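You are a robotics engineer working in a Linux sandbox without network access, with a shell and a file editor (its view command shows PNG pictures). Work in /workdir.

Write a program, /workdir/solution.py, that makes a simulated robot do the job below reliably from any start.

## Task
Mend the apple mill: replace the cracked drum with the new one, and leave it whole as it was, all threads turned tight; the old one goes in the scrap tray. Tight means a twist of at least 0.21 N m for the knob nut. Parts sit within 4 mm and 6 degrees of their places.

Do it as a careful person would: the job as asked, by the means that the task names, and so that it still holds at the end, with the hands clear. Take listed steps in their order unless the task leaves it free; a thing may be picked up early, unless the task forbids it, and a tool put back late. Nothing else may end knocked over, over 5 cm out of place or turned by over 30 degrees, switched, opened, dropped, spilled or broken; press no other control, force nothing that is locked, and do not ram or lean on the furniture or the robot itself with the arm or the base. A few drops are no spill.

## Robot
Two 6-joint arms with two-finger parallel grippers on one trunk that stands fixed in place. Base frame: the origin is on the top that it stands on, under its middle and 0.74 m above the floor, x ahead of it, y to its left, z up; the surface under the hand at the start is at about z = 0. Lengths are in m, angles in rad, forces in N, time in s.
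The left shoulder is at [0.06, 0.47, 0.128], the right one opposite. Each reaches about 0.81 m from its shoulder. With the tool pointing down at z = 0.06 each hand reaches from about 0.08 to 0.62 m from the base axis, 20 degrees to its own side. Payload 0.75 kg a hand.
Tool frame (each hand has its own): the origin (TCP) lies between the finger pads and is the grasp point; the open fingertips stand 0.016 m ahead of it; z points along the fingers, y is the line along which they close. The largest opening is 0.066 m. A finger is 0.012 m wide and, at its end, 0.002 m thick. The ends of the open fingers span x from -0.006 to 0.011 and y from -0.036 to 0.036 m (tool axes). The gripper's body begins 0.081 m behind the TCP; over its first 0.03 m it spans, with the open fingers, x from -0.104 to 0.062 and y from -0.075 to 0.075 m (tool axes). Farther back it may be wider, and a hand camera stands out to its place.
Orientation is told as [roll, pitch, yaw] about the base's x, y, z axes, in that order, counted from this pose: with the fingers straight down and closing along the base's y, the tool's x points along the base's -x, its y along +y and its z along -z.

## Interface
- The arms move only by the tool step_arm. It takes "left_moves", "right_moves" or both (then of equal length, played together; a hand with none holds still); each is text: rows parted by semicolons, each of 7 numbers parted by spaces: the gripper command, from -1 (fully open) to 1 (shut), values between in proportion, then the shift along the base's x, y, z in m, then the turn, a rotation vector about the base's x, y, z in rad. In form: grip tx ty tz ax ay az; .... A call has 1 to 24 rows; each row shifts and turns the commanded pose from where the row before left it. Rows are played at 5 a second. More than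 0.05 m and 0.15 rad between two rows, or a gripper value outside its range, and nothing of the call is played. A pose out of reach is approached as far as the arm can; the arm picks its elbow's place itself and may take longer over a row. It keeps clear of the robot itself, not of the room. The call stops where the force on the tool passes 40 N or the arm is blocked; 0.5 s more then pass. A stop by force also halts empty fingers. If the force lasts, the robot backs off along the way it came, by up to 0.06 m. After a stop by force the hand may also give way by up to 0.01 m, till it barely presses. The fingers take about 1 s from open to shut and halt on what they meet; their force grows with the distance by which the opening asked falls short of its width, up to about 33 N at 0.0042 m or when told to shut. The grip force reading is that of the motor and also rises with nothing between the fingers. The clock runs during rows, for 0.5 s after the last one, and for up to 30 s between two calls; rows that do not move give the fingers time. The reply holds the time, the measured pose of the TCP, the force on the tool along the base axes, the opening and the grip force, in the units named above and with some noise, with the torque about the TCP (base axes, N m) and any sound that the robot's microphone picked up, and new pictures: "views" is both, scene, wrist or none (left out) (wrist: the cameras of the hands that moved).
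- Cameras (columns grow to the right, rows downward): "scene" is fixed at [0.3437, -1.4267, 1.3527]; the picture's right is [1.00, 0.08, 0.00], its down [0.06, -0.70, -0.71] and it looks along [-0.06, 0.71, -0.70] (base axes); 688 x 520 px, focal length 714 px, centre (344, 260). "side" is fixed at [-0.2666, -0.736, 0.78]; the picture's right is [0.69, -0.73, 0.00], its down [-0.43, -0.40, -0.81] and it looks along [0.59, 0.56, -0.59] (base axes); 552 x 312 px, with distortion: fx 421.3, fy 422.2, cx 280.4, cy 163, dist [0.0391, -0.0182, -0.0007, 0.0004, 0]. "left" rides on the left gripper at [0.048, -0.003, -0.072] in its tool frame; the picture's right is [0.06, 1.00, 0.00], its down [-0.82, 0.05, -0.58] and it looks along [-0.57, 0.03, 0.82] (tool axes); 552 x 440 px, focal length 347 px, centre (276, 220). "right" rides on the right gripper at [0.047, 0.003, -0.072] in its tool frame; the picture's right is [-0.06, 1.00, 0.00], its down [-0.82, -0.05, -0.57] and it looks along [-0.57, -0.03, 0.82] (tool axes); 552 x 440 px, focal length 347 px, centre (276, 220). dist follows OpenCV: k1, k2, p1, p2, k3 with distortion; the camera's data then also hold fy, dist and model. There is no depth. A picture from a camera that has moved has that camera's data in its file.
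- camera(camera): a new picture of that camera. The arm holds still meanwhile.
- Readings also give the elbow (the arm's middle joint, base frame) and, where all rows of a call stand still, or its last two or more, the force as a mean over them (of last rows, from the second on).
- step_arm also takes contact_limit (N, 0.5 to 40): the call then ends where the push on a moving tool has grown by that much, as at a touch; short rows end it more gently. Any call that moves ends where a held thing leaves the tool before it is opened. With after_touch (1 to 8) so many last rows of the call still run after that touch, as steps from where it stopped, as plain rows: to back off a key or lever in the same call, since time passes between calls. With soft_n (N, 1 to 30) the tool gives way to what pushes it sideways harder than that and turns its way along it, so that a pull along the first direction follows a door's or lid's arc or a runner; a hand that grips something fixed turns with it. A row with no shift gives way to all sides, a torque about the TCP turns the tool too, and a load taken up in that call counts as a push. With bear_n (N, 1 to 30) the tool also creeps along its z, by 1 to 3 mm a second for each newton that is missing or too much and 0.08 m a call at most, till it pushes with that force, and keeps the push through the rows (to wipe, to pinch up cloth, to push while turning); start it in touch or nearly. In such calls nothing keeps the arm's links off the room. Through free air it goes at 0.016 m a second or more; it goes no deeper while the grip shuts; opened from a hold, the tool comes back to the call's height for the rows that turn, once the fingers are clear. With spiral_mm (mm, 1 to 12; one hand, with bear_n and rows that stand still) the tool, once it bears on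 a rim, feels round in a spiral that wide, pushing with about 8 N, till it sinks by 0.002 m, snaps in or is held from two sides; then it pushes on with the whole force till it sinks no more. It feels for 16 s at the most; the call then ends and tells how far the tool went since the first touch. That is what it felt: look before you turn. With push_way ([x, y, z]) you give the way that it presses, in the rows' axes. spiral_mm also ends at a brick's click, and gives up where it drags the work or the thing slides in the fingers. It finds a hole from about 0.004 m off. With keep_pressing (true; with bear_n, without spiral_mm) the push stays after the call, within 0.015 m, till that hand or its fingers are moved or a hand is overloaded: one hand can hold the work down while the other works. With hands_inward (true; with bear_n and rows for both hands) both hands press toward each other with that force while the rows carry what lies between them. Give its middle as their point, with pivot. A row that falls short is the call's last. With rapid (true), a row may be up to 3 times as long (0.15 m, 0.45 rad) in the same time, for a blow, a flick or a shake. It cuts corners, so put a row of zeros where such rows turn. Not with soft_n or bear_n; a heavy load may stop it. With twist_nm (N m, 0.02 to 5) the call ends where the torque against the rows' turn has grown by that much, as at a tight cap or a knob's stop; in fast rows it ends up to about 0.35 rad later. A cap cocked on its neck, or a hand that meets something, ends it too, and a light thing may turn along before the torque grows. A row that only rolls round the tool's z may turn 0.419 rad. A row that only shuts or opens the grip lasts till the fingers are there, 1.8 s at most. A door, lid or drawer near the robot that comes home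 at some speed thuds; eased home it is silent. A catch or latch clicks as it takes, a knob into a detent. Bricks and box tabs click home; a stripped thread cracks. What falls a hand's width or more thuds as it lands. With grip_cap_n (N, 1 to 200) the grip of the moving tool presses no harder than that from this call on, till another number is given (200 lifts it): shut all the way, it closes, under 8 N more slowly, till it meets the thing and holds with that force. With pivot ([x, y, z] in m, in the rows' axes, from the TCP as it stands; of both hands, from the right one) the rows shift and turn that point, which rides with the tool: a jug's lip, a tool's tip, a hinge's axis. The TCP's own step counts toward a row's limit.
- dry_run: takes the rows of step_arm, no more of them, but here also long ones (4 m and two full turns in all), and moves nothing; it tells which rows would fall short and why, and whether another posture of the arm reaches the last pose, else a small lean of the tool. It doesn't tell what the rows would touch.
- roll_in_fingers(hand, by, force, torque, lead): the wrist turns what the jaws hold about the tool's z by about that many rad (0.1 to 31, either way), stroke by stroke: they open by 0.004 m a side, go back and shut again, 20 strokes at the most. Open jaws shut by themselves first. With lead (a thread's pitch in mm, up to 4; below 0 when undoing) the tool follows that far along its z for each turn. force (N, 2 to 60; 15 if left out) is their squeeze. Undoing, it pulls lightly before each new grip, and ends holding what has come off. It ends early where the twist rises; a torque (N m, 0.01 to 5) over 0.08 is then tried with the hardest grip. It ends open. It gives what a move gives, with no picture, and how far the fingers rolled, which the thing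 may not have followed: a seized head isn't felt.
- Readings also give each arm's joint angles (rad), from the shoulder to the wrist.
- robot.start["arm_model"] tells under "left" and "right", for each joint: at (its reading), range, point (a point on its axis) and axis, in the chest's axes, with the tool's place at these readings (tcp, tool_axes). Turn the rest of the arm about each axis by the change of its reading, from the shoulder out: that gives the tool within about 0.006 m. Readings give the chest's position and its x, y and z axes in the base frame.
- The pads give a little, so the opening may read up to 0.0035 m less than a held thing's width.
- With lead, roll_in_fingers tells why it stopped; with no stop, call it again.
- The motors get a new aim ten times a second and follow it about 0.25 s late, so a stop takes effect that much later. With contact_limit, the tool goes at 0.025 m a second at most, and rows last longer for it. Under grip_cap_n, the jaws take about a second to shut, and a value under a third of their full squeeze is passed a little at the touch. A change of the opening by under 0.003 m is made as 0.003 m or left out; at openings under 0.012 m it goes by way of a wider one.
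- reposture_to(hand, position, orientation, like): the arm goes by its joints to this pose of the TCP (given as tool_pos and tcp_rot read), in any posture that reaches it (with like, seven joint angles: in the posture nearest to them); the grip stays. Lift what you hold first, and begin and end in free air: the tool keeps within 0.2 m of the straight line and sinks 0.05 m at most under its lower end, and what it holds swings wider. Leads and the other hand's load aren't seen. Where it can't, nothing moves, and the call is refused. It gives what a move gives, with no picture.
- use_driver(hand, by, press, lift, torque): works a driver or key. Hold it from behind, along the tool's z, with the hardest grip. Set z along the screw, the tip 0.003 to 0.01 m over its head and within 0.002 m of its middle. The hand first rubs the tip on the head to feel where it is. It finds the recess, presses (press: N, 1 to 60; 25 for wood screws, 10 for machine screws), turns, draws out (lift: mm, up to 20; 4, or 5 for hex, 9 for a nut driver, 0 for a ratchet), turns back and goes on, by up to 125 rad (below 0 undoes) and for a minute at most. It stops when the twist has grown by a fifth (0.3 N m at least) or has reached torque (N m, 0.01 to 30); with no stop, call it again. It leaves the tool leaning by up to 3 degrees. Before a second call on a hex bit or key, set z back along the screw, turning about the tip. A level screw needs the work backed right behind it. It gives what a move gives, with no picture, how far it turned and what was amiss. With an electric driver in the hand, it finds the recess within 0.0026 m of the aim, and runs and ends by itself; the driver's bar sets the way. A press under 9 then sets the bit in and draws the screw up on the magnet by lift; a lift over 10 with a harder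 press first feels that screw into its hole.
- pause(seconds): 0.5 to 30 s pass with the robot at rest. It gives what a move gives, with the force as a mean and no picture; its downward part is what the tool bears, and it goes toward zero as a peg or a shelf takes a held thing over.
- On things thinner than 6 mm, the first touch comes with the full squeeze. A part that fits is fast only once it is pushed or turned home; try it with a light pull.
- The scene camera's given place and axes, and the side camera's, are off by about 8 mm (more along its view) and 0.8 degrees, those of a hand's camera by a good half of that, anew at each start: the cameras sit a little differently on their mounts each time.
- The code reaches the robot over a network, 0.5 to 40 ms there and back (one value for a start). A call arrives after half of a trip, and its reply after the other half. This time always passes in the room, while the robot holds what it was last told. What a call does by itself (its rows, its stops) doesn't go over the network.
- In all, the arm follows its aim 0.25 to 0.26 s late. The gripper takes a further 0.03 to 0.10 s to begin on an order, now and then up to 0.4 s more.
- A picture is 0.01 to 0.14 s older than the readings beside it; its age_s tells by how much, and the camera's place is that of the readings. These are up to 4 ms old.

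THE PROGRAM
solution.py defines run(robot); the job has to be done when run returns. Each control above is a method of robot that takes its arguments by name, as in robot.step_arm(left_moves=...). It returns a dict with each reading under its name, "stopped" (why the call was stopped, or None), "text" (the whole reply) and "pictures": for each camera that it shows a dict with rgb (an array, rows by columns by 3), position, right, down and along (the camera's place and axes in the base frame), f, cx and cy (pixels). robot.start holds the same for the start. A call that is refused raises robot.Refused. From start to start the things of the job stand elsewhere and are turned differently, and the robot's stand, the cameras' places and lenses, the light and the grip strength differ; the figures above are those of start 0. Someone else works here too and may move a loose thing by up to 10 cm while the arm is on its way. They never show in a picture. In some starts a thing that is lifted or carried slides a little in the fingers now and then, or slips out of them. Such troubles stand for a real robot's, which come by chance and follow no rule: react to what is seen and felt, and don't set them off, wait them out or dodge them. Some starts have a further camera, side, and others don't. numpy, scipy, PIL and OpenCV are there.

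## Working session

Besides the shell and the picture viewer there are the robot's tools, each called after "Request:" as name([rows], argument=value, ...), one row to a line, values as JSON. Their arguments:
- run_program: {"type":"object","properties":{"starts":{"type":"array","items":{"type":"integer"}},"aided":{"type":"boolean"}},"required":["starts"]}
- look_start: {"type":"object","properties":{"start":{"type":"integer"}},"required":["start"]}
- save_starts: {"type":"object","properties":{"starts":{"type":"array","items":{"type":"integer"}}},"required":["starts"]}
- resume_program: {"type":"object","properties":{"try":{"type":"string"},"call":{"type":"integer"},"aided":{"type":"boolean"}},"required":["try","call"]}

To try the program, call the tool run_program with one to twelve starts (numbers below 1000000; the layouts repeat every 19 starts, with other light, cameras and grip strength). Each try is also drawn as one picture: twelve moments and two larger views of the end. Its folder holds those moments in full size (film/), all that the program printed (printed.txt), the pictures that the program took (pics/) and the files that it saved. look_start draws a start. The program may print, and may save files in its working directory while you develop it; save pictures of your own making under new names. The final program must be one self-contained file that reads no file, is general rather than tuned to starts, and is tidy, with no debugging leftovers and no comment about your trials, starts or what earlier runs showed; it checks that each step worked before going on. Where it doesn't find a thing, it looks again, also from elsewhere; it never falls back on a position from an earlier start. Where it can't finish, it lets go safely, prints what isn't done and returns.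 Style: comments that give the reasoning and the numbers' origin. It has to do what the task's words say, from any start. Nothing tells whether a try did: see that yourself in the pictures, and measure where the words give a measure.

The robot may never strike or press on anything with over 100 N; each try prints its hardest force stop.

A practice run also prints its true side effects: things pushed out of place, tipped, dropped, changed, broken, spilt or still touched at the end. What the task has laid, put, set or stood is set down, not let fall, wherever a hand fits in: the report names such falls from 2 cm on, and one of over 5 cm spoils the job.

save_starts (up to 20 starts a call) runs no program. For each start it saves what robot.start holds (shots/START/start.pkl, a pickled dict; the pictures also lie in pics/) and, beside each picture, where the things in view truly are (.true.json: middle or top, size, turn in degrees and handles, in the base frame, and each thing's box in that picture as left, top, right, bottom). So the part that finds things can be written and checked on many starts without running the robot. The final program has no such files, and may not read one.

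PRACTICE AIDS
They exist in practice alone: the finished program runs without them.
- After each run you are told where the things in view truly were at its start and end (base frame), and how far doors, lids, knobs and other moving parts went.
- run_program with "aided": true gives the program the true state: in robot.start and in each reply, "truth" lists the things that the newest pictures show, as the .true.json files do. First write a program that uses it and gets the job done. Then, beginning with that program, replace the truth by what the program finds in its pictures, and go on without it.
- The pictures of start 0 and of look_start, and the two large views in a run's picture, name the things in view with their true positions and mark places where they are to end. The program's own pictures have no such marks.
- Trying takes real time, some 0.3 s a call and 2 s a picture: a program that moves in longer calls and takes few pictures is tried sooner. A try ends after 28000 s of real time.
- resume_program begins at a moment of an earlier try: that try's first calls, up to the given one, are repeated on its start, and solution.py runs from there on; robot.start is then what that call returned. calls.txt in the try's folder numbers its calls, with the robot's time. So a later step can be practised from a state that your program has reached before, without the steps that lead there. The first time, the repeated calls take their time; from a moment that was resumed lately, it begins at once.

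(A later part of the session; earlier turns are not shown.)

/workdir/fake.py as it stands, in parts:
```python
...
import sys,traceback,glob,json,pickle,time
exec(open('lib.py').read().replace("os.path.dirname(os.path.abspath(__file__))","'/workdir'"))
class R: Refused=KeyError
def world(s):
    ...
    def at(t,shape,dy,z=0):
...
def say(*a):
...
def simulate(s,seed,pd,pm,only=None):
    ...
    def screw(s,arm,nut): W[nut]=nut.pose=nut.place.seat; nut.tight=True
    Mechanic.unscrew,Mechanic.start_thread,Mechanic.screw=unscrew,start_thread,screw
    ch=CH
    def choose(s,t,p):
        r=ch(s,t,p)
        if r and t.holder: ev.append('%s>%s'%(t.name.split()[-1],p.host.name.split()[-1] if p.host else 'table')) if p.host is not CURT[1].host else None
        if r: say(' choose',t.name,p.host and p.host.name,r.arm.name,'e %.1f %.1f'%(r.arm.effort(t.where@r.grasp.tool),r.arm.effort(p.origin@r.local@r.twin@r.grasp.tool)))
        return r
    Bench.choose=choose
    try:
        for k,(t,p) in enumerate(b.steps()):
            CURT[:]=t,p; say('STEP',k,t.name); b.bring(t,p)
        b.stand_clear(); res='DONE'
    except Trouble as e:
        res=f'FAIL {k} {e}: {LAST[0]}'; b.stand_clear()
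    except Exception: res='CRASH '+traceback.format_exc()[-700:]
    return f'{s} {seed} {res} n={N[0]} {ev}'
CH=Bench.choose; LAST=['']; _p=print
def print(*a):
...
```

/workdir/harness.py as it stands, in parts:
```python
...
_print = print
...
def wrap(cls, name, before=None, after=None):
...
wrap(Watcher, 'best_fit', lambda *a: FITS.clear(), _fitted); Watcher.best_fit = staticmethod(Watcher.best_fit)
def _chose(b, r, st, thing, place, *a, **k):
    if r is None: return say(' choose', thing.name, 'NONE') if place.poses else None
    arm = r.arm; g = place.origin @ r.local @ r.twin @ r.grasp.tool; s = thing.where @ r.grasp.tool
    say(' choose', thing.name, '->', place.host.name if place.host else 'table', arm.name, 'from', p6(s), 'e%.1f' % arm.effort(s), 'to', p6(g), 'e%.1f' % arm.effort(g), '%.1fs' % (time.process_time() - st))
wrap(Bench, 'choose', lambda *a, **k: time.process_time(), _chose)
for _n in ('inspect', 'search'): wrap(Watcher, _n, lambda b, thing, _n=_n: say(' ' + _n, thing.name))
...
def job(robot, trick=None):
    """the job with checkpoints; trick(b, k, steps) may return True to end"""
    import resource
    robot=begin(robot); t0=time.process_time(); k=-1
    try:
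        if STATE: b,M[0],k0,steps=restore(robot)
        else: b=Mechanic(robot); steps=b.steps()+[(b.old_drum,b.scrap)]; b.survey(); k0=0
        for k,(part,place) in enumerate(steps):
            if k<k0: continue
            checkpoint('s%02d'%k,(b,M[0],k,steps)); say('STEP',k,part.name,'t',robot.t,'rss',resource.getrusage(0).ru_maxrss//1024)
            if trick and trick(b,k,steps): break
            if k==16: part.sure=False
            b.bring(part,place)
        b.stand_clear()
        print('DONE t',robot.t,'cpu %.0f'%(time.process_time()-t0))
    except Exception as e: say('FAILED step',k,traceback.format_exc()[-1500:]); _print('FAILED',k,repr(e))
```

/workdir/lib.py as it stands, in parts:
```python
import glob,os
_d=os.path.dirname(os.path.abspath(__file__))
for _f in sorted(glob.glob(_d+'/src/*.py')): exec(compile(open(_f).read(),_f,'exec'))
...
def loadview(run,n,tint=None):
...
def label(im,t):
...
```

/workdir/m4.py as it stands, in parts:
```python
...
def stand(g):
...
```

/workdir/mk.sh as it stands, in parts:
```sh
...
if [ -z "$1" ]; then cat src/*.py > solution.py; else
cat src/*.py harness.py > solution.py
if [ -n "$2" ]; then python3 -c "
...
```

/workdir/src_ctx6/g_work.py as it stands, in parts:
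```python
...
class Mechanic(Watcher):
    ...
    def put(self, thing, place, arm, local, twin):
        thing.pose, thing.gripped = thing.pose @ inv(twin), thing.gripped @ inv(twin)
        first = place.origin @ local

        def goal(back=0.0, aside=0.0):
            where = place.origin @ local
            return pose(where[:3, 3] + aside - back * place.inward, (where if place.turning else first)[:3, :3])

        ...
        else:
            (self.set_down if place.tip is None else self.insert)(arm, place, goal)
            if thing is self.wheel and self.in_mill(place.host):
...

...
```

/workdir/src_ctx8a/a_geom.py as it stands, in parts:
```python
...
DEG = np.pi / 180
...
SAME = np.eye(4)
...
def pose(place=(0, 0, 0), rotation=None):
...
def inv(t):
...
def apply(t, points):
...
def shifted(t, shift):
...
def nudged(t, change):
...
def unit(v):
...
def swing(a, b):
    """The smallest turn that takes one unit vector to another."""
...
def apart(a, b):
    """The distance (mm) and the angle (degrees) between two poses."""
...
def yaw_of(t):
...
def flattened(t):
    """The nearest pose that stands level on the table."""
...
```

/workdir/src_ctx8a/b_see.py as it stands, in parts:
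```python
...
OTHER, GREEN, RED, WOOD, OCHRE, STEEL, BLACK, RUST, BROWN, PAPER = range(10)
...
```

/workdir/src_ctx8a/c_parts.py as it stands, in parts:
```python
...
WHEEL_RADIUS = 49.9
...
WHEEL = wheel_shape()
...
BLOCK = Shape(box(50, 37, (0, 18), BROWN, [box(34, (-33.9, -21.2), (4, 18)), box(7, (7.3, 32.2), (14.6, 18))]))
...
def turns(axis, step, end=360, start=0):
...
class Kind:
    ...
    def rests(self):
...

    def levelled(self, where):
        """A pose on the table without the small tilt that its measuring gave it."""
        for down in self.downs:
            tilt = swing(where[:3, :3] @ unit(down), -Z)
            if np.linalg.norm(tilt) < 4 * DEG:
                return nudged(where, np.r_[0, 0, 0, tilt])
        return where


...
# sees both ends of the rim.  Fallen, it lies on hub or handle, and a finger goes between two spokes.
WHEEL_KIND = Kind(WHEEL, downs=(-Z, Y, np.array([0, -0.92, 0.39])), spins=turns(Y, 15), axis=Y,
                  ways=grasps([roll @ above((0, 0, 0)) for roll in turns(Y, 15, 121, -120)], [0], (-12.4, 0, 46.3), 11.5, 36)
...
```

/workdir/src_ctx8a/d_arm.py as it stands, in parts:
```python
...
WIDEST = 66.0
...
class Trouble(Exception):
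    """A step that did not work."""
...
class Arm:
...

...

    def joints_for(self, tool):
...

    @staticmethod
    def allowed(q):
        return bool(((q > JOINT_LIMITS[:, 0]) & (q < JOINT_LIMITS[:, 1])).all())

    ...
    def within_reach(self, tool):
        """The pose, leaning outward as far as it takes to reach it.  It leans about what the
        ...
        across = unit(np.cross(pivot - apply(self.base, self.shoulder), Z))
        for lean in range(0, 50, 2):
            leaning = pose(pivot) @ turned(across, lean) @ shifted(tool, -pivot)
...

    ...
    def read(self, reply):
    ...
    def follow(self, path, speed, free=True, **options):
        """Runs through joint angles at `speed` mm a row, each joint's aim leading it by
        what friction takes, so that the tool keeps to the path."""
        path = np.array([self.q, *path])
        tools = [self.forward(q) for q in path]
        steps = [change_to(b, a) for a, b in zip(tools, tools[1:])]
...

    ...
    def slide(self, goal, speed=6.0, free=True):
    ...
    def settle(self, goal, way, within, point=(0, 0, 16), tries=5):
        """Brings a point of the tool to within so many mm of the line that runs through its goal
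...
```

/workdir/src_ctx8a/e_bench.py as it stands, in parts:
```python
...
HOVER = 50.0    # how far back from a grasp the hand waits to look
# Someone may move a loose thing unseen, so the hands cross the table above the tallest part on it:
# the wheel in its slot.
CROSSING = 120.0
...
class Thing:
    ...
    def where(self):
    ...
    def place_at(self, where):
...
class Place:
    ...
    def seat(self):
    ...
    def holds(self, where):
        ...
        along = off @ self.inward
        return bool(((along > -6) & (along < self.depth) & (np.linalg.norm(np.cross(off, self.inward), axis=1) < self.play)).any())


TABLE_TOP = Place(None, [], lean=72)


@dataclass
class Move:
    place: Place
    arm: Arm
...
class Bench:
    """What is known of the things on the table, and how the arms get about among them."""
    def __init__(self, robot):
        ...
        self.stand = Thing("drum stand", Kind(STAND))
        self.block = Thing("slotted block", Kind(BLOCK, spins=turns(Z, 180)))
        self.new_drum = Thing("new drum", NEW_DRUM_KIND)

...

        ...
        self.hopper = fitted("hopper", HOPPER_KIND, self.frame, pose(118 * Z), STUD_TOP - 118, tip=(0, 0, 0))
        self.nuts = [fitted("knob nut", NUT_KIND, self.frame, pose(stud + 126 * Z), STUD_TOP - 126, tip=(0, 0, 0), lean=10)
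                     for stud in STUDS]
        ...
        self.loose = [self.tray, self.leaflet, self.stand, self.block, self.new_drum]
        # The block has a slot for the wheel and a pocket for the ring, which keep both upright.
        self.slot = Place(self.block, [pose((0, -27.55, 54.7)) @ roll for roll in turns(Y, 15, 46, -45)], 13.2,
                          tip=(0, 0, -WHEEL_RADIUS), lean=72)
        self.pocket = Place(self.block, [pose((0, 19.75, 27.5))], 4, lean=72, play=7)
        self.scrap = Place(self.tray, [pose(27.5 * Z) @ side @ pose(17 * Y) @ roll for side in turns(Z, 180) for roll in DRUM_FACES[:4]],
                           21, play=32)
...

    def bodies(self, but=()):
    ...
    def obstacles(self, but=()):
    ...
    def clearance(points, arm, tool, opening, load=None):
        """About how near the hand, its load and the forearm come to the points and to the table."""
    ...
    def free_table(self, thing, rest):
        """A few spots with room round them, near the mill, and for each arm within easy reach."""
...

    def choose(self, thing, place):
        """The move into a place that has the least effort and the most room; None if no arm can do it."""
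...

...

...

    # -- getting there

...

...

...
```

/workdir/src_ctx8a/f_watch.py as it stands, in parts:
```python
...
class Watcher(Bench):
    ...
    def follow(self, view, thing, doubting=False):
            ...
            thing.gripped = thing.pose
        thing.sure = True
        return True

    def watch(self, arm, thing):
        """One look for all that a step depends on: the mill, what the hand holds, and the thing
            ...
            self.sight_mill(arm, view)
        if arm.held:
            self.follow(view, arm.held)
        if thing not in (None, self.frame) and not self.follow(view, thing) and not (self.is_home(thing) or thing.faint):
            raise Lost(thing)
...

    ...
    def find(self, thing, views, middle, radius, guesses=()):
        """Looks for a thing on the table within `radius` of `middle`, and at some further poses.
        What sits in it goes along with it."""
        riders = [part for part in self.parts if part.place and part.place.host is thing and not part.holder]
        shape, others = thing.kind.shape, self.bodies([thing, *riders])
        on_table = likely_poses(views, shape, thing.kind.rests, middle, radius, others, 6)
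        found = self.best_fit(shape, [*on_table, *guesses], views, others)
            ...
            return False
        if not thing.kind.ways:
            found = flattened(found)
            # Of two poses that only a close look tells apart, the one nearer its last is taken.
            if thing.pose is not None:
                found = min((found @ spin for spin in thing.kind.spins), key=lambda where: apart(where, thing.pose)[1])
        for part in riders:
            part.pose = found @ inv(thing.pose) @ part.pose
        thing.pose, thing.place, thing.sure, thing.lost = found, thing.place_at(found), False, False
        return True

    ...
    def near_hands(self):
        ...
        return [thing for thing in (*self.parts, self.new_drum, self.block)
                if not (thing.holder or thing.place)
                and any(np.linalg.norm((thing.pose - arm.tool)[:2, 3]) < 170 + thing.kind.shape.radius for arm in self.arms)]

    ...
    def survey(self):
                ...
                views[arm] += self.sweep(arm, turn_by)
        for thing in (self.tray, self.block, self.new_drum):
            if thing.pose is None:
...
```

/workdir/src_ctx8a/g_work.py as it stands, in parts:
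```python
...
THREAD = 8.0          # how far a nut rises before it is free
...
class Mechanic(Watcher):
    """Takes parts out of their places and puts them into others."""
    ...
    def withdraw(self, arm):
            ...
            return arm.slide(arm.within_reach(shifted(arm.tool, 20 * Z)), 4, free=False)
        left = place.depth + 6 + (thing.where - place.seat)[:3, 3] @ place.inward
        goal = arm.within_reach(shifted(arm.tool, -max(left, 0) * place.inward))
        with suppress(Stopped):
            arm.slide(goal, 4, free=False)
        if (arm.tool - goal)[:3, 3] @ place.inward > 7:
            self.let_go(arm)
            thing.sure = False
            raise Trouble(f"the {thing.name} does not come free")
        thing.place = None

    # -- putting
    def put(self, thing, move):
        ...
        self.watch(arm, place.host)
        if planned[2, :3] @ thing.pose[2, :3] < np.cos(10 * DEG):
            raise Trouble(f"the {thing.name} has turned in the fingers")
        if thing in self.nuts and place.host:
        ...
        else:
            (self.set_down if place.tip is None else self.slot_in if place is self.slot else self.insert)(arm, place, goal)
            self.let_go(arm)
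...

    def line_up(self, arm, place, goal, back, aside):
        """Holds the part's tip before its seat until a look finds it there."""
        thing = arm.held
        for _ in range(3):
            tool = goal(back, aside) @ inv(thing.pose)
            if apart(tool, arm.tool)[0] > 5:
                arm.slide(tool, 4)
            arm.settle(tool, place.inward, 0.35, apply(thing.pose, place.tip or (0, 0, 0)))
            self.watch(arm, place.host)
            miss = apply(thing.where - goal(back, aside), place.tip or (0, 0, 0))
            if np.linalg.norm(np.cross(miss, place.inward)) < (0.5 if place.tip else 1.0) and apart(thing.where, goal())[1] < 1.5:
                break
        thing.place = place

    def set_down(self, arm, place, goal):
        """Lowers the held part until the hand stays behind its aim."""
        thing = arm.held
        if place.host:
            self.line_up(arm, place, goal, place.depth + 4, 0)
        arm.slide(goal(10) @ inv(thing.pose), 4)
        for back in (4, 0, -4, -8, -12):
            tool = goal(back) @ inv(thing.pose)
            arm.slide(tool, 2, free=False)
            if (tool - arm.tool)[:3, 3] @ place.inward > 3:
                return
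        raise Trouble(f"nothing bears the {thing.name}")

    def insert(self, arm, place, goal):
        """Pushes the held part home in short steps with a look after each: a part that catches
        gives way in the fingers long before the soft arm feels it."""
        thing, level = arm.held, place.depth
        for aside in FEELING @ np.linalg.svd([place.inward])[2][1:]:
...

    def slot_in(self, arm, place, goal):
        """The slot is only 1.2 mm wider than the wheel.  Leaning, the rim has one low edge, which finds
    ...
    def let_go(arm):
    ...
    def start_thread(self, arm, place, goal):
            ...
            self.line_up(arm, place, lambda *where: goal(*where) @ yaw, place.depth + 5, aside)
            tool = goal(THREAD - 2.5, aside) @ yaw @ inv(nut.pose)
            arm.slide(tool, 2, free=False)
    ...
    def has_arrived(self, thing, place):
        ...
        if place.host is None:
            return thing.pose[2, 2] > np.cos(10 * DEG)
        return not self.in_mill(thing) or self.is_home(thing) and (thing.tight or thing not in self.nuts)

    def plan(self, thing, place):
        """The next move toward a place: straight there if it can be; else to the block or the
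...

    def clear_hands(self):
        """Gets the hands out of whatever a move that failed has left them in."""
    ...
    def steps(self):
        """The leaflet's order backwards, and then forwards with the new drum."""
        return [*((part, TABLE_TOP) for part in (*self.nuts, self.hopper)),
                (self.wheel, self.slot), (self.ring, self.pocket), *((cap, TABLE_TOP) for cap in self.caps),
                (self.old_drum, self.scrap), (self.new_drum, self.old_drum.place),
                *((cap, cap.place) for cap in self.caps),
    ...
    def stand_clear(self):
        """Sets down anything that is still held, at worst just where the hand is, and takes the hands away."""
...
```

```bash
cd /workdir; python3 - <<'E'
import re
def sub(f,a,b,n=1):
    s=open(f).read(); assert s.count(a)==n,(f,a,s.count(a)); open(f,'w').write(s.replace(a,b))
c,d,e,f,g=['src/'+x for x in ('c_parts.py','d_arm.py','e_bench.py','f_watch.py','g_work.py')]
sub(c,'''    def levelled(self, where):
        """A pose on the table without the small tilt that its measuring gave it."""
        for down in self.downs:
            tilt = swing(where[:3, :3] @ unit(down), -Z)
            if np.linalg.norm(tilt) < 4 * DEG:
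                return nudged(where, np.r_[0, 0, 0, tilt])
        return where
''','''    def tilt(self, where, down):
        """The turn that makes `down` point down; a roll about the axis does not count."""
        down = unit(down)
        if any(self.axis):
            across = np.eye(3) - np.outer(self.axis, self.axis)
            down = down - across @ down + np.linalg.norm(across @ down) * unit(across @ -where[2, :3])
        return swing(where[:3, :3] @ down, -Z)

    def levelled(self, where):
        """A pose on the table without the small tilt that its measuring gave it."""
        tilt = min((self.tilt(where, down) for down in self.downs), key=np.linalg.norm)
        return nudged(where, np.r_[0, 0, 0, tilt]) if np.linalg.norm(tilt) < 4 * DEG else where
''')
sub(c,'''WHEEL_KIND = Kind(WHEEL, downs=(-Z, Y, np.array([0, -0.92, 0.39])), spins=turns(Y, 15), axis=Y,''',
'''WHEEL_KIND = Kind(WHEEL, downs=(-Z, X - Z, -X - Z, X + Z, Z - X, Y, np.array([0, -0.92, 0.39])), spins=turns(Y, 15), axis=Y,''')
sub(d,'for lean in range(0, 50, 2):','for lean in range(50):')
sub(d,'''        path = np.array([self.q, *path])
''','''        if self.allowed(self.q) and not self.allowed(path[-1]):
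            raise Trouble(f"the {self.name} arm does not reach so far")
        path = np.array([self.q, *path])
''')
sub(e,'''# the wheel in its slot.''','''# the wheel on its rim.''')
sub(e,'Kind(BLOCK, spins=turns(Z, 180))','Kind(BLOCK)')
sub(e,'''        # The block has a slot for the wheel and a pocket for the ring, which keep both upright.
        self.slot = Place(self.block, [pose((0, -27.55, 54.7)) @ roll for roll in turns(Y, 15, 46, -45)], 13.2,
                          tip=(0, 0, -WHEEL_RADIUS), lean=72)
        self.pocket = Place(self.block, [pose((0, 19.75, 27.5))], 4, lean=72, play=7)
''','')
sub(e,'tip=(0, 0, 0), lean=10)','tip=(0, 0, 0), lean=5)')
sub(e,'''        return bool(((along > -6) & (along < self.depth) & (np.linalg.norm(np.cross(off, self.inward), axis=1) < self.play)).any())
''','''        return bool(((along > -6) & (along < self.depth) & (np.linalg.norm(np.cross(off, self.inward), axis=1) < self.play)).any())

    def ends(self, tool):
        """The tool's poses with the part home, and where it first touches."""
        return tool, shifted(tool, -self.depth * self.inward)

    def effort(self, arm, tool):
        return max(map(arm.effort, self.ends(tool))) if -tool[2, 2] > np.cos(self.lean * DEG) else np.inf
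''')
s=open(e).read(); a=s.index('    def choose(self'); b=s.index('    # -- getting there')
s=s[:a]+'''    def choose(self, thing, place, points, onward=()):
        """The move into a place that has the least effort and the most room among the points, and after
        which a move to one of the `onward` places is open, if any are named; None if no arm can do it."""
        origin, host = thing.place or TABLE_TOP, place.origin

        def crowding(arm, grasp, where, at):
            tool = where @ grasp.tool
            room = min(self.clearance(points, arm, arm.within_reach(tool @ pose(-HOVER * Z)), WIDEST),
                       *(self.clearance(points, arm, end, grasp.opening) for end in at.ends(tool)))
            return np.inf if room < 0.5 else (max(14 - room, 0) / 4) ** 2

        @cache
        def crowding_at_source(arm, grasp):
            return 0 if thing.holder else crowding(arm, grasp, thing.pose, origin)

        @cache
        def leads_on(i):
            there = replace(thing, pose=host @ place.poses[i], place=None, holder=None)
            return not onward or any(self.choose(there, better, points) for better in onward)

        if thing.holder:
            holds = [(0, thing.holder, replace(thing.grasp, tool=inv(thing.pose)))]
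        else:
            holds = [(origin.effort(arm, thing.pose @ grasp.tool), arm, grasp) for arm in self.arms for grasp in thing.kind.grasps]
        moves = []
        for cost, arm, grasp in (hold for hold in holds if np.isfinite(hold[0])):
            roll = arm.joints_for(thing.where @ grasp.tool)[5]
            for (i, local), twin in itertools.product(enumerate(place.poses), thing.kind.twins if place.host else [SAME]):
                tool = host @ local @ twin @ grasp.tool
                total = cost + place.effort(arm, tool) + (0 if place.costs is None else place.costs[i])
                if np.isfinite(total):
                    moves.append((total + 0.15 * abs(arm.joints_for(tool)[5] - roll), i, Move(place, arm, grasp, local, twin)))
        # Room takes long to work out, so that is done only for moves that may still be the best.
        least, best = np.inf, None
        for total, i, move in sorted(moves, key=lambda item: item[0]):
            if total < least and (total := total + crowding_at_source(move.arm, move.grasp)) < least:
                total += crowding(move.arm, move.grasp, host @ move.local @ move.twin, place)
                if total < least and leads_on(i):
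                    least, best = total, move
        return best

    def plan(self, thing, place):
        """The next move toward a place: straight there if it can be; else to the table for a new grip, as
        nearly upright as can be, and best so that a better move can follow.  A part that
        cannot be made out in the fingers needs a new grip in any case."""
        points = self.obstacles([thing])
        targets = [place] if place.host and not thing.lost else []
        targets += [self.free_table(thing, rest) for rest in thing.kind.rests]
        for foresight, (k, target) in itertools.product((True, False), enumerate(targets)):
            if move := self.choose(thing, target, points, targets[:k] if foresight else ()):
                return move
        raise Trouble(f"no arm can take the {thing.name} where it is to go")

'''+s[b:]
open(e,'w').write(s)
sub(f,'''        thing.sure = True
        return True''','''        thing.sure, thing.lost = True, False
        return True''')
sub(f,'''        if arm.held:
            self.follow(view, arm.held)
''','''        if arm.held and not self.follow(view, arm.held):
            arm.held.lost = True
''')
sub(f,'''        """Looks for a thing on the table within `radius` of `middle`, and at some further poses.
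        What sits in it goes along with it."""
        riders = [part for part in self.parts if part.place and part.place.host is thing and not part.holder]
        shape, others = thing.kind.shape, self.bodies([thing, *riders])
''','''        """Looks for a thing on the table within `radius` of `middle`, and at some further poses."""
        shape, others = thing.kind.shape, self.bodies([thing])
''')
sub(f,'''        if not thing.kind.ways:
            found = flattened(found)
            # Of two poses that only a close look tells apart, the one nearer its last is taken.
            if thing.pose is not None:
                found = min((found @ spin for spin in thing.kind.spins), key=lambda where: apart(where, thing.pose)[1])
        for part in riders:
            part.pose = found @ inv(thing.pose) @ part.pose
        thing.pose, thing.place, thing.sure, thing.lost = found, thing.place_at(found), False, False
''','''        thing.pose = found if thing.kind.ways else flattened(found)
        thing.place, thing.sure, thing.lost = thing.place_at(found), False, False
''')
sub(f,'for thing in (self.tray, self.block, self.new_drum):','for thing in (self.tray, self.new_drum):')
sub(f,'''                if not (thing.holder or thing.place)
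''','''                if not (thing.holder or thing.place or thing.pose is None)
''')
sub(g,'''        left = place.depth + 6 + (thing.where - place.seat)[:3, 3] @ place.inward
        goal = arm.within_reach(shifted(arm.tool, -max(left, 0) * place.inward))
        with suppress(Stopped):
            arm.slide(goal, 4, free=False)
        if (arm.tool - goal)[:3, 3] @ place.inward > 7:
            self.let_go(arm)
            thing.sure = False
            raise Trouble(f"the {thing.name} does not come free")
        thing.place = None
''','''
        def left():
            return place.depth + (thing.where - place.seat)[:3, 3] @ place.inward

        # Each mm that the hand stays behind its aim pulls with 3 N more.
        for beyond in (7, 12):
            with suppress(Stopped):
                arm.slide(arm.within_reach(shifted(arm.tool, -max(left() + beyond, 0) * place.inward)), 4, free=False)
            if left() < -1:
                thing.place = None
                return
        self.let_go(arm)
        thing.sure = False
        raise Trouble(f"the {thing.name} does not come free")
''')
sub(g,'''        if planned[2, :3] @ thing.pose[2, :3] < np.cos(10 * DEG):
            raise Trouble(f"the {thing.name} has turned in the fingers")''','''        if planned[2, :3] @ thing.pose[2, :3] < np.cos(10 * DEG) or np.isinf(place.effort(arm, goal() @ inv(thing.pose))):
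            raise Trouble(f"the {thing.name} has shifted in the fingers")''')
sub(g,'(self.set_down if place.tip is None else self.slot_in if place is self.slot else self.insert)(arm, place, goal)','(self.set_down if place.tip is None else self.insert)(arm, place, goal)')
s=open(g).read(); a=s.index('    def line_up(self'); b=s.index('    def insert(self')
s=s[:a]+'''    def line_up(self, arm, place, goal, back, aside):
        """Holds the part's tip before its seat until a look finds it there."""
        thing = arm.held

        def tool():
            return arm.within_reach(goal(back, aside) @ inv(thing.pose))

        for _ in range(3):
            if apart(tool(), arm.tool)[0] > 5:
                arm.slide(tool(), 4)
            arm.settle(tool(), place.inward, 0.35, apply(thing.pose, place.tip))
            self.watch(arm, place.host)
            miss = apply(thing.where - goal(back, aside), place.tip)
            if np.linalg.norm(np.cross(miss, place.inward)) < 0.5 and apart(tool(), arm.tool)[1] < 1.5:
                break
        thing.place = place

    @staticmethod
    def set_down(arm, place, goal):
        """Lowers the held part until the hand stays behind its aim."""
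        thing = arm.held
        thing.place = place if place.host else None
        arm.slide(goal(10) @ inv(thing.pose), 4)
        for back in range(4, -50, -4):
            tool = goal(back) @ inv(thing.pose)
            arm.slide(tool, 2, free=False)
            if (tool - arm.tool)[:3, 3] @ place.inward > 3:
                return
        raise Trouble(f"nothing bears the {thing.name}")

'''+s[b:]
a=s.index('    def slot_in(self'); b=s.index('    @staticmethod\n    def let_go')
s=s[:a]+s[b:]
a=s.index('    def plan(self'); b=s.index('    def clear_hands')
s=s[:a]+s[b:]
open(g,'w').write(s)
sub(g,'tool = goal(THREAD - 2.5, aside) @ yaw @ inv(nut.pose)','tool = arm.within_reach(goal(THREAD - 2.5, aside) @ yaw @ inv(nut.pose))')
sub(g,'return thing.pose[2, 2] > np.cos(10 * DEG)','return np.linalg.norm(thing.kind.tilt(thing.pose, -Z)) < 10 * DEG')
sub(g,'''        return [*((part, TABLE_TOP) for part in (*self.nuts, self.hopper)),
                (self.wheel, self.slot), (self.ring, self.pocket), *((cap, TABLE_TOP) for cap in self.caps),
''','''        return [*((part, TABLE_TOP) for part in (*self.nuts, self.hopper, self.wheel, self.ring, *self.caps)),
''')
sub('harness.py','''def _chose(b, r, st, thing, place, *a, **k):
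    if r is None: return say(' choose', thing.name, 'NONE') if place.poses else None
''','''def _chose(b, r, st, thing, place, *a, **k):
    place = r.place
''')
sub('harness.py',"wrap(Bench, 'choose',","wrap(Bench, 'plan',")
sub('harness.py',"_print('FAILED',k,repr(e))","_print('FAILED',k,repr(e)); isinstance(e,Trouble) and b.stand_clear()")
sub('fake.py','''        r=ch(s,t,p)
''','''        r=ch(s,t,p); p=r.place
''')
sub('fake.py',"Bench.choose=choose","Bench.plan=choose")
sub('fake.py',"CH=Bench.choose","CH=Bench.plan")
E
grep -n WHEEL_RADIUS src/*.py | cut -c1-120; (python3 fake.py 0,1,2,3,4,5,6,7,8,9 0 0 0 > f1.txt &  python3 fake.py 10,11,12,13,14,15,16,17,18 0 0 0 > f2.txt; wait); cut -c1-250 f1.txt f2.txt | head -40
```

```text
src/c_parts.py:11:WHEEL_RADIUS = 49.9
src/c_parts.py:50:    return Shape(rod(Y, 5.75, WHEEL_RADIUS, RED, [rod(Y, 5.75, 40.4, facets=32)], facets=48),
0 0 DONE n=415 [] 15s
1 1 DONE n=408 [] 14s
2 2 DONE n=409 [] 14s
3 3 DONE n=415 [] 13s
4 4 DONE n=421 [] 14s
5 5 DONE n=418 [] 15s
6 6 DONE n=409 [] 14s
7 7 DONE n=414 [] 14s
8 8 DONE n=497 ['cap>table'] 19s
9 9 DONE n=413 [] 14s
10 10 DONE n=413 [] 15s
11 11 DONE n=410 [] 13s
12 12 DONE n=411 [] 15s
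13 13 DONE n=410 [] 16s
14 14 FAIL 8 the new drum could not be put in its place: Trying again: no arm can take the new drum where it is to go. n=194 [] 16s
15 15 DONE n=410 [] 15s
16 16 DONE n=403 [] 13s
17 17 DONE n=421 [] 15s
18 18 DONE n=409 [] 14s
```

```bash
cd /workdir; sed -i 's/^WHEEL_RADIUS = 49.9\n//; s/rod(Y, 5.75, WHEEL_RADIUS,/rod(Y, 5.75, 49.9,/; /^WHEEL_RADIUS/d' src/c_parts.py; python3 fake.py 8 0 0 0 | cut -c1-160 | sed -n '10,50p'; python3 fake.py 14 0 0 0 | cut -c1-160 | sed -n '20,32p'; python3 - <<'E'
import sys; sys.argv=['x']; __file__='/workdir/fake.py'
exec(open('fake.py').read().split("if __name__")[0])
for s in range(19):
    b=world(s); print(s,'mill',-b.trunk.pose[:2,3],'drum',(b.new_drum.pose[:3,3]-b.trunk.pose[:3,3]).round(),round(yaw_of(b.new_drum.pose)/DEG),'stand',(b.stand.pose[:2,3]-b.trunk.pose[:2,3]).round(),'leaf',(b.leaflet.pose[:2,3]-b.trunk.pose[:2,3]).round(),round(yaw_of(b.leaflet.pose)/DEG))
E
```

```text
78 STEP 3 handwheel
78  choose handwheel None right e 0.0 0.2
89  choose handwheel None right e 0.0 0.2
103 STEP 4 spacer ring
103  choose spacer ring None right e 0.6 0.6
113  choose spacer ring None right e 0.6 0.6
128 STEP 5 bearing cap
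128  choose bearing cap None right e 0.4 0.5
137  choose bearing cap None right e 0.6 0.5
151 STEP 6 bearing cap
151  choose bearing cap None right e 1.4 5.8
160  choose bearing cap None right e 1.4 5.8
174  choose bearing cap None right e 3.2 3.5
183  choose bearing cap None right e 3.2 3.5
198  choose bearing cap None left e 3.2 3.2
209  choose bearing cap None left e 3.2 3.2
224 STEP 7 cracked drum
224  choose cracked drum scrap tray left e 0.6 0.4
234  choose cracked drum scrap tray left e 0.6 0.4
247 STEP 8 new drum
247  choose new drum mill left e 0.4 0.6
257  choose new drum mill left e 0.4 0.6
270 STEP 9 bearing cap
270  choose bearing cap mill right e 0.5 0.4
281  choose bearing cap mill right e 0.4 0.4
303 STEP 10 bearing cap
303  choose bearing cap None left e 0.0 0.0
314  choose bearing cap None left e 0.0 0.0
328  choose bearing cap mill right e 2.5 1.4
344  choose bearing cap mill right e 2.7 1.4
366 STEP 11 spacer ring
366  choose spacer ring new drum right e 0.6 0.6
376  choose spacer ring new drum right e 0.6 0.6
397 STEP 12 handwheel
397  choose handwheel new drum right e 0.2 0.0
407  choose handwheel new drum right e 0.1 0.0
424 STEP 13 hopper
424  choose hopper mill left e 0.4 0.7
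435  choose hopper mill left e 0.4 0.7
451 STEP 14 knob nut
451  choose knob nut mill right e 0.0 2.2
147  choose bearing cap None left e 1.2 0.4
156  choose bearing cap None left e 3.2 0.4
170 STEP 7 cracked drum
170  choose cracked drum scrap tray left e 0.2 0.0
179  choose cracked drum scrap tray left e 0.3 0.0
192 STEP 8 new drum
192 Trying again: no arm can take the new drum where it is to go.
192 Trying again: no arm can take the new drum where it is to go.
192 Trying again: no arm can take the new drum where it is to go.
192 Trying again: no arm can take the new drum where it is to go.
192 Trying again: no arm can take the new drum where it is to go.
192 Trying again: no arm can take the new drum where it is to go.
192 Trying again: no arm can take the new drum where it is to go.
0 mill [255. -60.] drum [383. -30.  24.] 117 stand [270. 190.] leaf [ 585. -400.] -90
1 mill [205. -60.] drum [ 55. 189.  30.] -58 stand [104. 210.] leaf [ 520. -389.] -87
2 mill [255. -60.] drum [ 52. 217.  24.] 114 stand [229. 178.] leaf [ 585. -400.] -90
3 mill [255.  40.] drum [ 86. 149.  24.] 157 stand [270. 290.] leaf [ 527. -262.] -106
4 mill [255. -60.] drum [ 108. -124.   24.] -15 stand [270. 190.] leaf [ 585. -400.] -90
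5 mill [255. 140.] drum [ 49. 214.  24.] -35 stand [270. 390.] leaf [ 540. -225.] -90
6 mill [255.  40.] drum [125. 209.  28.] 123 stand [231. 216.] leaf [ 520. -368.] -96
7 mill [155. -10.] drum [ 34. 245.  26.] -124 stand [137. 259.] leaf [ 484. -215.] -104
8 mill [255. -60.] drum [ 74. 158.  24.] -34 stand [270. 190.] leaf [ 515. -259.] -95
9 mill [255. -60.] drum [264.  63.  24.] -124 stand [270. 190.] leaf [ 567. -350.] -97
10 mill [255. 140.] drum [ 66. 191.  24.] -172 stand [270. 390.] leaf [ 585. -200.] -90
11 mill [255. -10.] drum [155. 117.  24.] 97 stand [270. 240.] leaf [ 556. -263.] -93
12 mill [255. -60.] drum [130. -41.  24.] -14 stand [270. 190.] leaf [ 579. -366.] -75
13 mill [255. -60.] drum [216.  70.  24.] 80 stand [270. 190.] leaf [ 517. -387.] -89
14 mill [155. -10.] drum [ 56. 245.  30.] 104 stand [131. 254.] leaf [ 520. -410.] -78
15 mill [255. -60.] drum [146.  83.  24.] 75 stand [270. 190.] leaf [ 585. -400.] -90
16 mill [255.  40.] drum [ 35. 123.  28.] 110 stand [127. 194.] leaf [ 522. -207.] -93
17 mill [255. -60.] drum [261.  54.  24.] -101 stand [270. 190.] leaf [ 546. -308.] -99
18 mill [255. -60.] drum [141. 212.  29.] 121 stand [238. 224.] leaf [ 585. -400.] -90
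```

```bash
cd /workdir; cat > top.py <<'E'
"""top.py layouts step -> v/a.png: top-down chart of the fake world before a step"""
import sys
exec(open('fake.py').read().split("if __name__")[0])
def chart(b,title='',extra=()):
    im=np.full((560,420,3),255,np.uint8); I=inv(b.trunk.pose); P=lambda p:np.int32(np.c_[p[:,0]*.5+80,280-p[:,1]*.5])
    col={GREEN:(0,130,0),RED:(200,0,0),WOOD:(210,160,90),OCHRE:(220,180,0),STEEL:(150,150,170),BLACK:(0,0,0),RUST:(120,50,20),BROWN:(110,80,60),PAPER:(200,200,230)}
    for sh,w in b.bodies():
        for s in sh.solids: cv2.fillConvexPoly(im,cv2.convexHull(P(apply(I@w,s.corners))),col[s.stuff])
    for p in extra: cv2.circle(im,tuple(map(int,P(apply(I,[p]))[0])),3,(255,0,255),-1)
    return label(im,title)
if __name__=='__main__':
    out=[]
    for s in map(int,sys.argv[1].split(',')):
        class End(Exception): pass
        B=[]; br=Mechanic.bring
        def bring(b,t,p):
            B.append(b)
            if len(B)>int(sys.argv[2]): raise End
            br(b,t,p)
        Mechanic.bring=bring; simulate(s,0,0,0); Mechanic.bring=br; b=B[0]; t=b.steps()[min(int(sys.argv[2]),6)][0]
        out.append(chart(b,str(s),[p[:3,3] for p in b.free_table(t,t.kind.rests[0]).poses[::8]]))
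    Image.fromarray(np.hstack(out)).save('v/a.png')
E
python3 top.py 8,14,4,12 6
```

```text
Traceback (most recent call last):
  File "/workdir/top.py", line 20, in <module>
    Mechanic.bring=bring; simulate(s,0,0,0); Mechanic.bring=br; b=B[0]; t=b.steps()[min(int(sys.argv[2]),6)][0]
                                                                          ~~~~~~~^^
  File "/workdir/src/g_work.py", line 306, in steps
    return [*((part, TABLE_TOP) for part in (*self.nuts, self.hopper, self.wheel, self.ring, *self.caps)),
           ^^^^^^^^^^^^^^^^^^^^^^^^^^^^^^^^^^^^^^^^^^^^^^^^^^^^^^^^^^^^^^^^^^^^^^^^^^^^^^^^^^^^^^^^^^^^^^^
  File "/workdir/src/g_work.py", line 309, in <genexpr>
    *((part, replace(part.place, host=self.new_drum)) for part in (self.ring, self.wheel)),
             ~~~~~~~^^^^^^^^^^^^^^^^^^^^^^^^^^^^^^^^
TypeError: replace() should be called on dataclass instances
```

View /workdir/v/a.png

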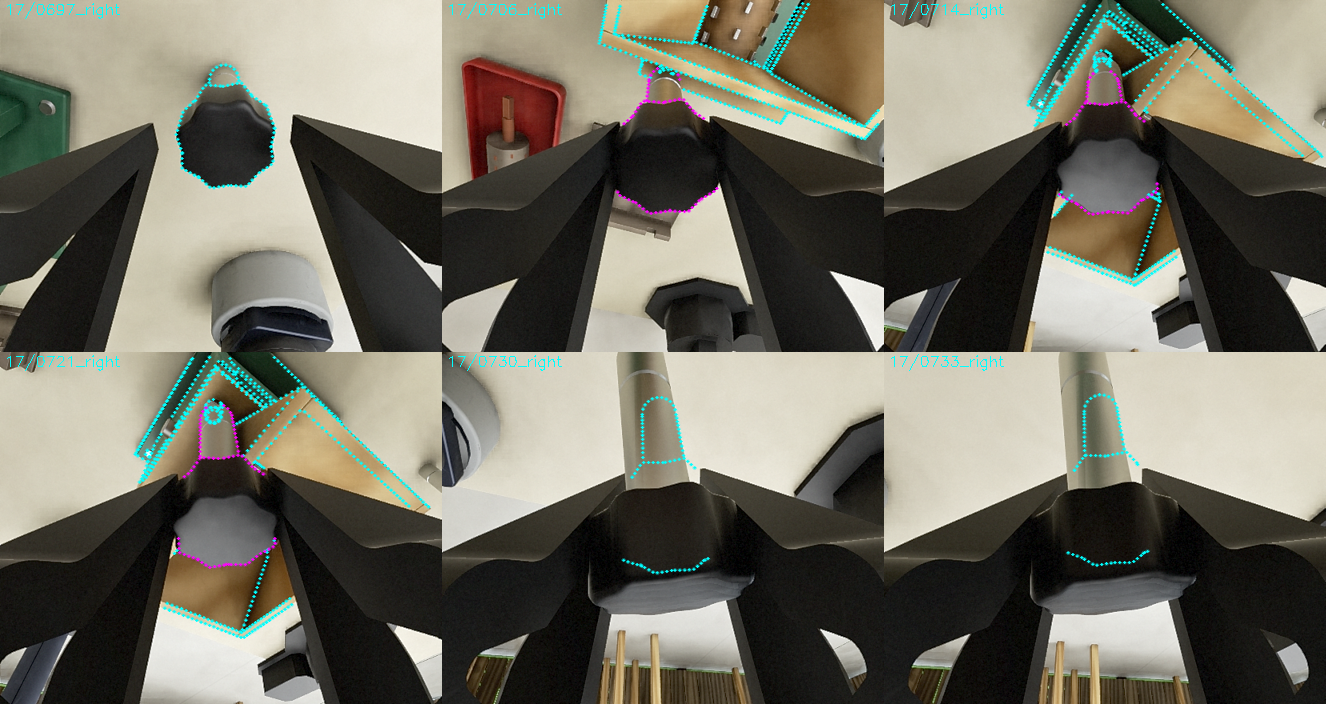

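```bash
cd /workdir; sed -i 's/t=b.steps()\[min(int(sys.argv\[2\]),6)\]\[0\]/t=b.caps[1]/' top.py; python3 top.py 8,14,4,12 6 2>&1 | tail -3
```

```text
(no output)
```

View /workdir/v/a.png

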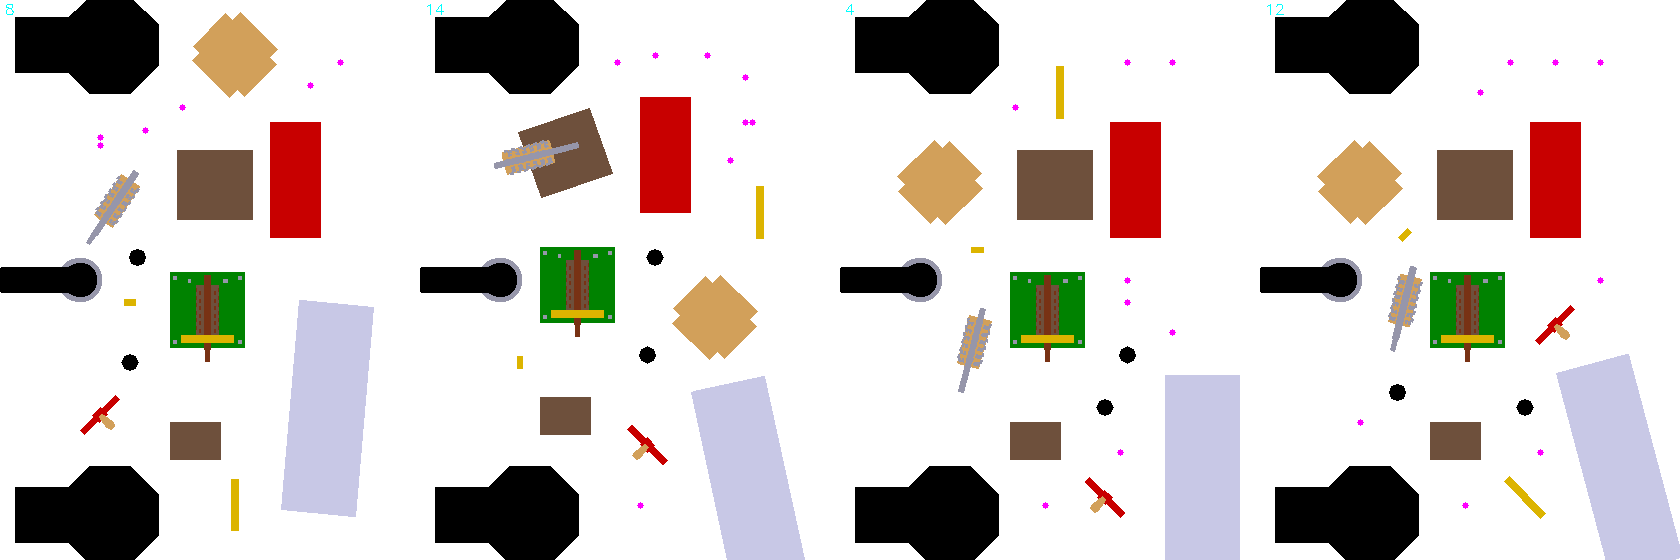

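```bash
cd /workdir; grep -h "find\|survey" runs/037_start14/log.txt | head -6 | cut -c1-120; python3 - <<'E'
exec(open('lib.py').read().replace("os.path.dirname(os.path.abspath(__file__))","'/workdir'"))
out=[]
for f in sorted(glob.glob('runs/037_start14/view_*left.pkl'))[:7]:
    v=loadview('037_start14',f.split('_')[-2]); out.append(cv2.resize(label(v.rgb,v.name),None,fx=.7,fy=.7))
out=out[:6]
Image.fromarray(np.vstack([np.hstack(out[:3]),np.hstack(out[3:6])])).save('v/a.png')
E
```

```text
0   find None [151.2 -14.3 -1.7 -0.1 -0.1 -0.4] 0.61 0.64 0.18 0.26 0.51 0.56 0.14 0.20 0.18 0.25 0.55 0.52 0.15 0.20 0.
56   find TRAY [173.2 261.2 -5.6 -0.8 -2.1 -179.9] 0.74 0.85 0.78 0.75 0.85 0.78 0.06 0.13 0.04 0.07 0.04 0.06 0.07 0.04
56   find LEAFLET [344.1 -406.6 1.8 -1.0 -0.0 -78.3] 0.84 0.86 0.52 0.33 0.23 0.23 0.21 0.16 0.19 0.12 0.10 0.08 0.15 0.
56   find STAND [-23.0 265.5 -1.4 -0.6 0.4 -161.2] 0.74 0.71 0.65 0.73 0.64 0.72 0.43 0.24 0.25 0.40 0.41 0.50 0.09 0.17
56   find BLOCK [-25.3 -262.3 -1.1 0.1 -0.6 0.0] 0.52 0.41 0.40 0.71 0.41 0.37 0.18 0.32 0.28 0.24 0.32 0.33 0.09 0.09 0
56   find NEW_DRUM [-99.4 256.4 28.3 0.2 -0.3 103.9] 0.61 0.58 0.65 0.45 0.41 0.47 0.61 0.58 0.66 0.44 0.36 0.35 0.40 0.
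```

View /workdir/v/a.png

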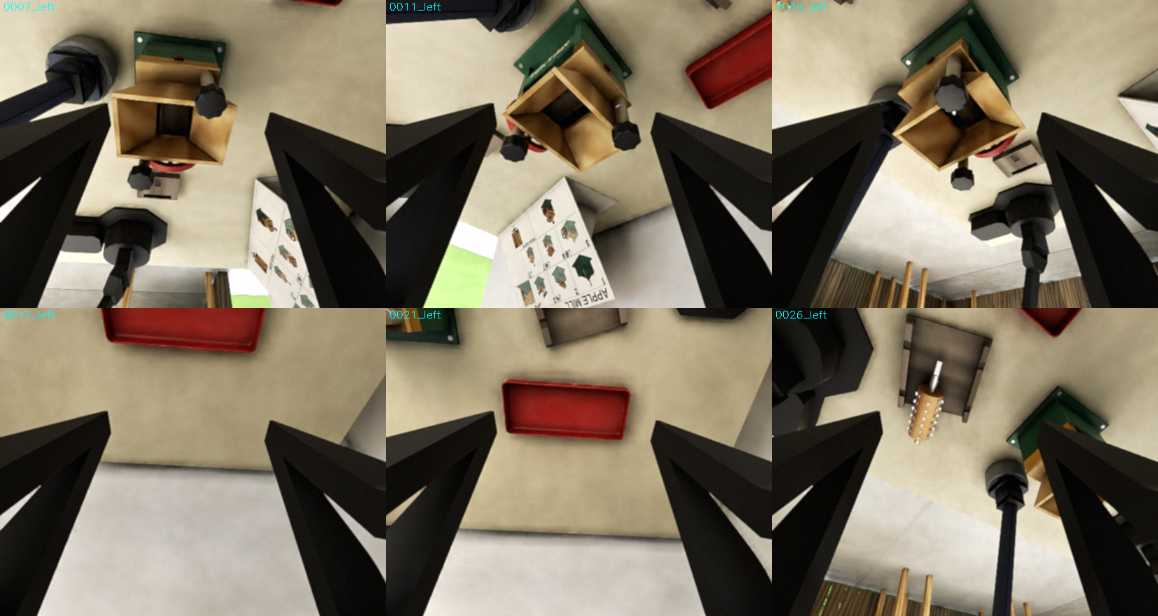

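```bash
cd /workdir; cat > dbg.py <<'E'
import sys
exec(open('fake.py').read().split("if __name__")[0])
b=world(14); t=b.new_drum; place=b.old_drum.place; b.parts=[]; pts=b.obstacles([t]); a=b.arms[0]
for g in t.kind.grasps:
    tool=t.pose@g.tool
    if -tool[2,2]>.8:
        e=TABLE_TOP.effort(a,tool)
        print(tool[:3,2].round(2),a.joints_for(tool).round(2),'e %.1f'%e,'room %.1f %.1f'%(b.clearance(pts,a,tool,64),b.clearance(pts,a,a.within_reach(tool@pose(-50*Z)),66)),['%.1f/%.0f'%(place.effort(a,place.seat@tw@g.tool),b.clearance(pts,a,place.seat@tw@g.tool,64)) for tw in t.kind.twins if np.isfinite(place.effort(a,place.seat@tw@g.tool))])
E
python3 dbg.py | head -30
```

```text
[ 0.09 -0.37 -0.92] [ 1.72 -0.44  2.75 -0.32  0.49 -0.93] e 3.0 room -4.3 18.2 ['1.5/14']
[-0.16 -0.42 -0.89] [ 1.34 -0.45  2.78  0.58  0.48 -2.08] e 3.7 room -4.4 13.5 ['3.7/12']
[ 0.34 -0.3  -0.89] [ 1.99 -0.29  2.67 -0.69  0.74 -0.34] e 2.7 room -4.5 18.7 ['1.4/12']
[-0.4  -0.44 -0.8 ] [ 1.01 -0.3   2.77  0.99  0.76 -2.77] e 5.4 room -6.6 9.5 []
[ 0.57 -0.2  -0.8 ] [ 2.15 -0.09  2.56 -0.77  1.   -0.1 ] e 2.9 room -4.1 20.1 ['1.8/6']
[ 0.09 -0.37 -0.92] [ 1.68 -0.44  2.75 -0.29  0.48  2.16] e 3.1 room -4.3 18.4 ['0.2/14']
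[ 0.34 -0.3  -0.89] [ 1.97 -0.31  2.68 -0.69  0.74  2.78] e 3.6 room -4.5 18.7 ['0.6/2']
[-0.16 -0.42 -0.89] [ 1.31 -0.44  2.78  0.6   0.49  1.01] e 3.7 room -4.4 14.9 ['2.6/12']
[ 0.57 -0.2  -0.8 ] [ 2.14 -0.1   2.57 -0.77  1.    3.02] e inf room -4.1 20.1 ['1.6/2']
[-0.4  -0.44 -0.8 ] [ 0.99 -0.28  2.76  1.    0.77  0.34] e 4.5 room -6.9 10.9 []
[-0.09  0.37 -0.92] [ 1.51  0.07  2.23  0.08  1.23 -1.42] e 0.8 room 5.4 23.8 []
[-0.34  0.3  -0.89] [ 1.33  0.06  2.27  0.28  1.21 -1.66] e 1.2 room 5.1 23.9 []
[ 0.16  0.42 -0.89] [ 1.68  0.12  2.2  -0.12  1.28 -1.21] e 1.2 room 4.9 27.4 []
[-0.57  0.2  -0.8 ] [ 1.16  0.1   2.3   0.48  1.25 -1.91] e 2.2 room 2.4 19.1 []
[ 0.4   0.44 -0.8 ] [ 1.84  0.2   2.17 -0.28  1.37 -1.02] e 2.2 room 4.2 32.4 []
[-0.09  0.37 -0.92] [1.5  0.06 2.24 0.07 1.23 1.71] e 0.8 room 5.4 28.1 ['1.8/-2']
[ 0.16  0.42 -0.89] [ 1.67  0.11  2.2  -0.12  1.28  1.92] e 1.2 room 4.9 27.9 []
[-0.34  0.3  -0.89] [1.32 0.06 2.27 0.28 1.21 1.46] e 1.2 room 5.5 24.7 []
[ 0.4   0.44 -0.8 ] [ 1.82  0.19  2.17 -0.29  1.38  2.11] e 2.2 room 3.7 32.4 []
[-0.57  0.2  -0.8 ] [1.14 0.11 2.31 0.47 1.24 1.22] e 2.2 room -4.2 19.1 []
[-0.  0. -1.] [ 1.58 -0.21  2.48  0.    0.86 -1.32] e 0.4 room -0.1 40.0 []
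[-0.25 -0.06 -0.97] [ 1.34 -0.21  2.52  0.35  0.86 -1.79] e 0.9 room -0.0 29.0 []
[ 0.25  0.06 -0.97] [ 1.8  -0.12  2.43 -0.28  0.97 -0.92] e 0.6 room -0.4 40.0 []
[-0.49 -0.12 -0.87] [ 1.11 -0.13  2.53  0.63  0.97 -2.21] e 2.0 room -0.8 23.0 []
[ 0.49  0.12 -0.87] [ 1.96  0.01  2.37 -0.46  1.13 -0.66] e 1.5 room -0.5 40.0 []
[-0.  0. -1.] [ 1.56 -0.21  2.49  0.    0.86  1.8 ] e 0.4 room -0.1 40.0 ['0.2/14']
[ 0.25  0.06 -0.97] [ 1.78 -0.13  2.44 -0.29  0.97  2.2 ] e 0.6 room -0.4 40.0 ['0.6/12']
[-0.25 -0.06 -0.97] [ 1.31 -0.21  2.52  0.35  0.86  1.33] e 0.9 room -0.0 30.9 ['1.6/9']
[ 0.49  0.12 -0.87] [ 1.95  0.    2.37 -0.46  1.14  2.47] e 1.5 room -0.5 40.0 ['1.6/9']
[-0.49 -0.12 -0.87] [ 1.09 -0.12  2.53  0.63  0.97  0.91] e 2.0 room -0.8 24.5 []
```

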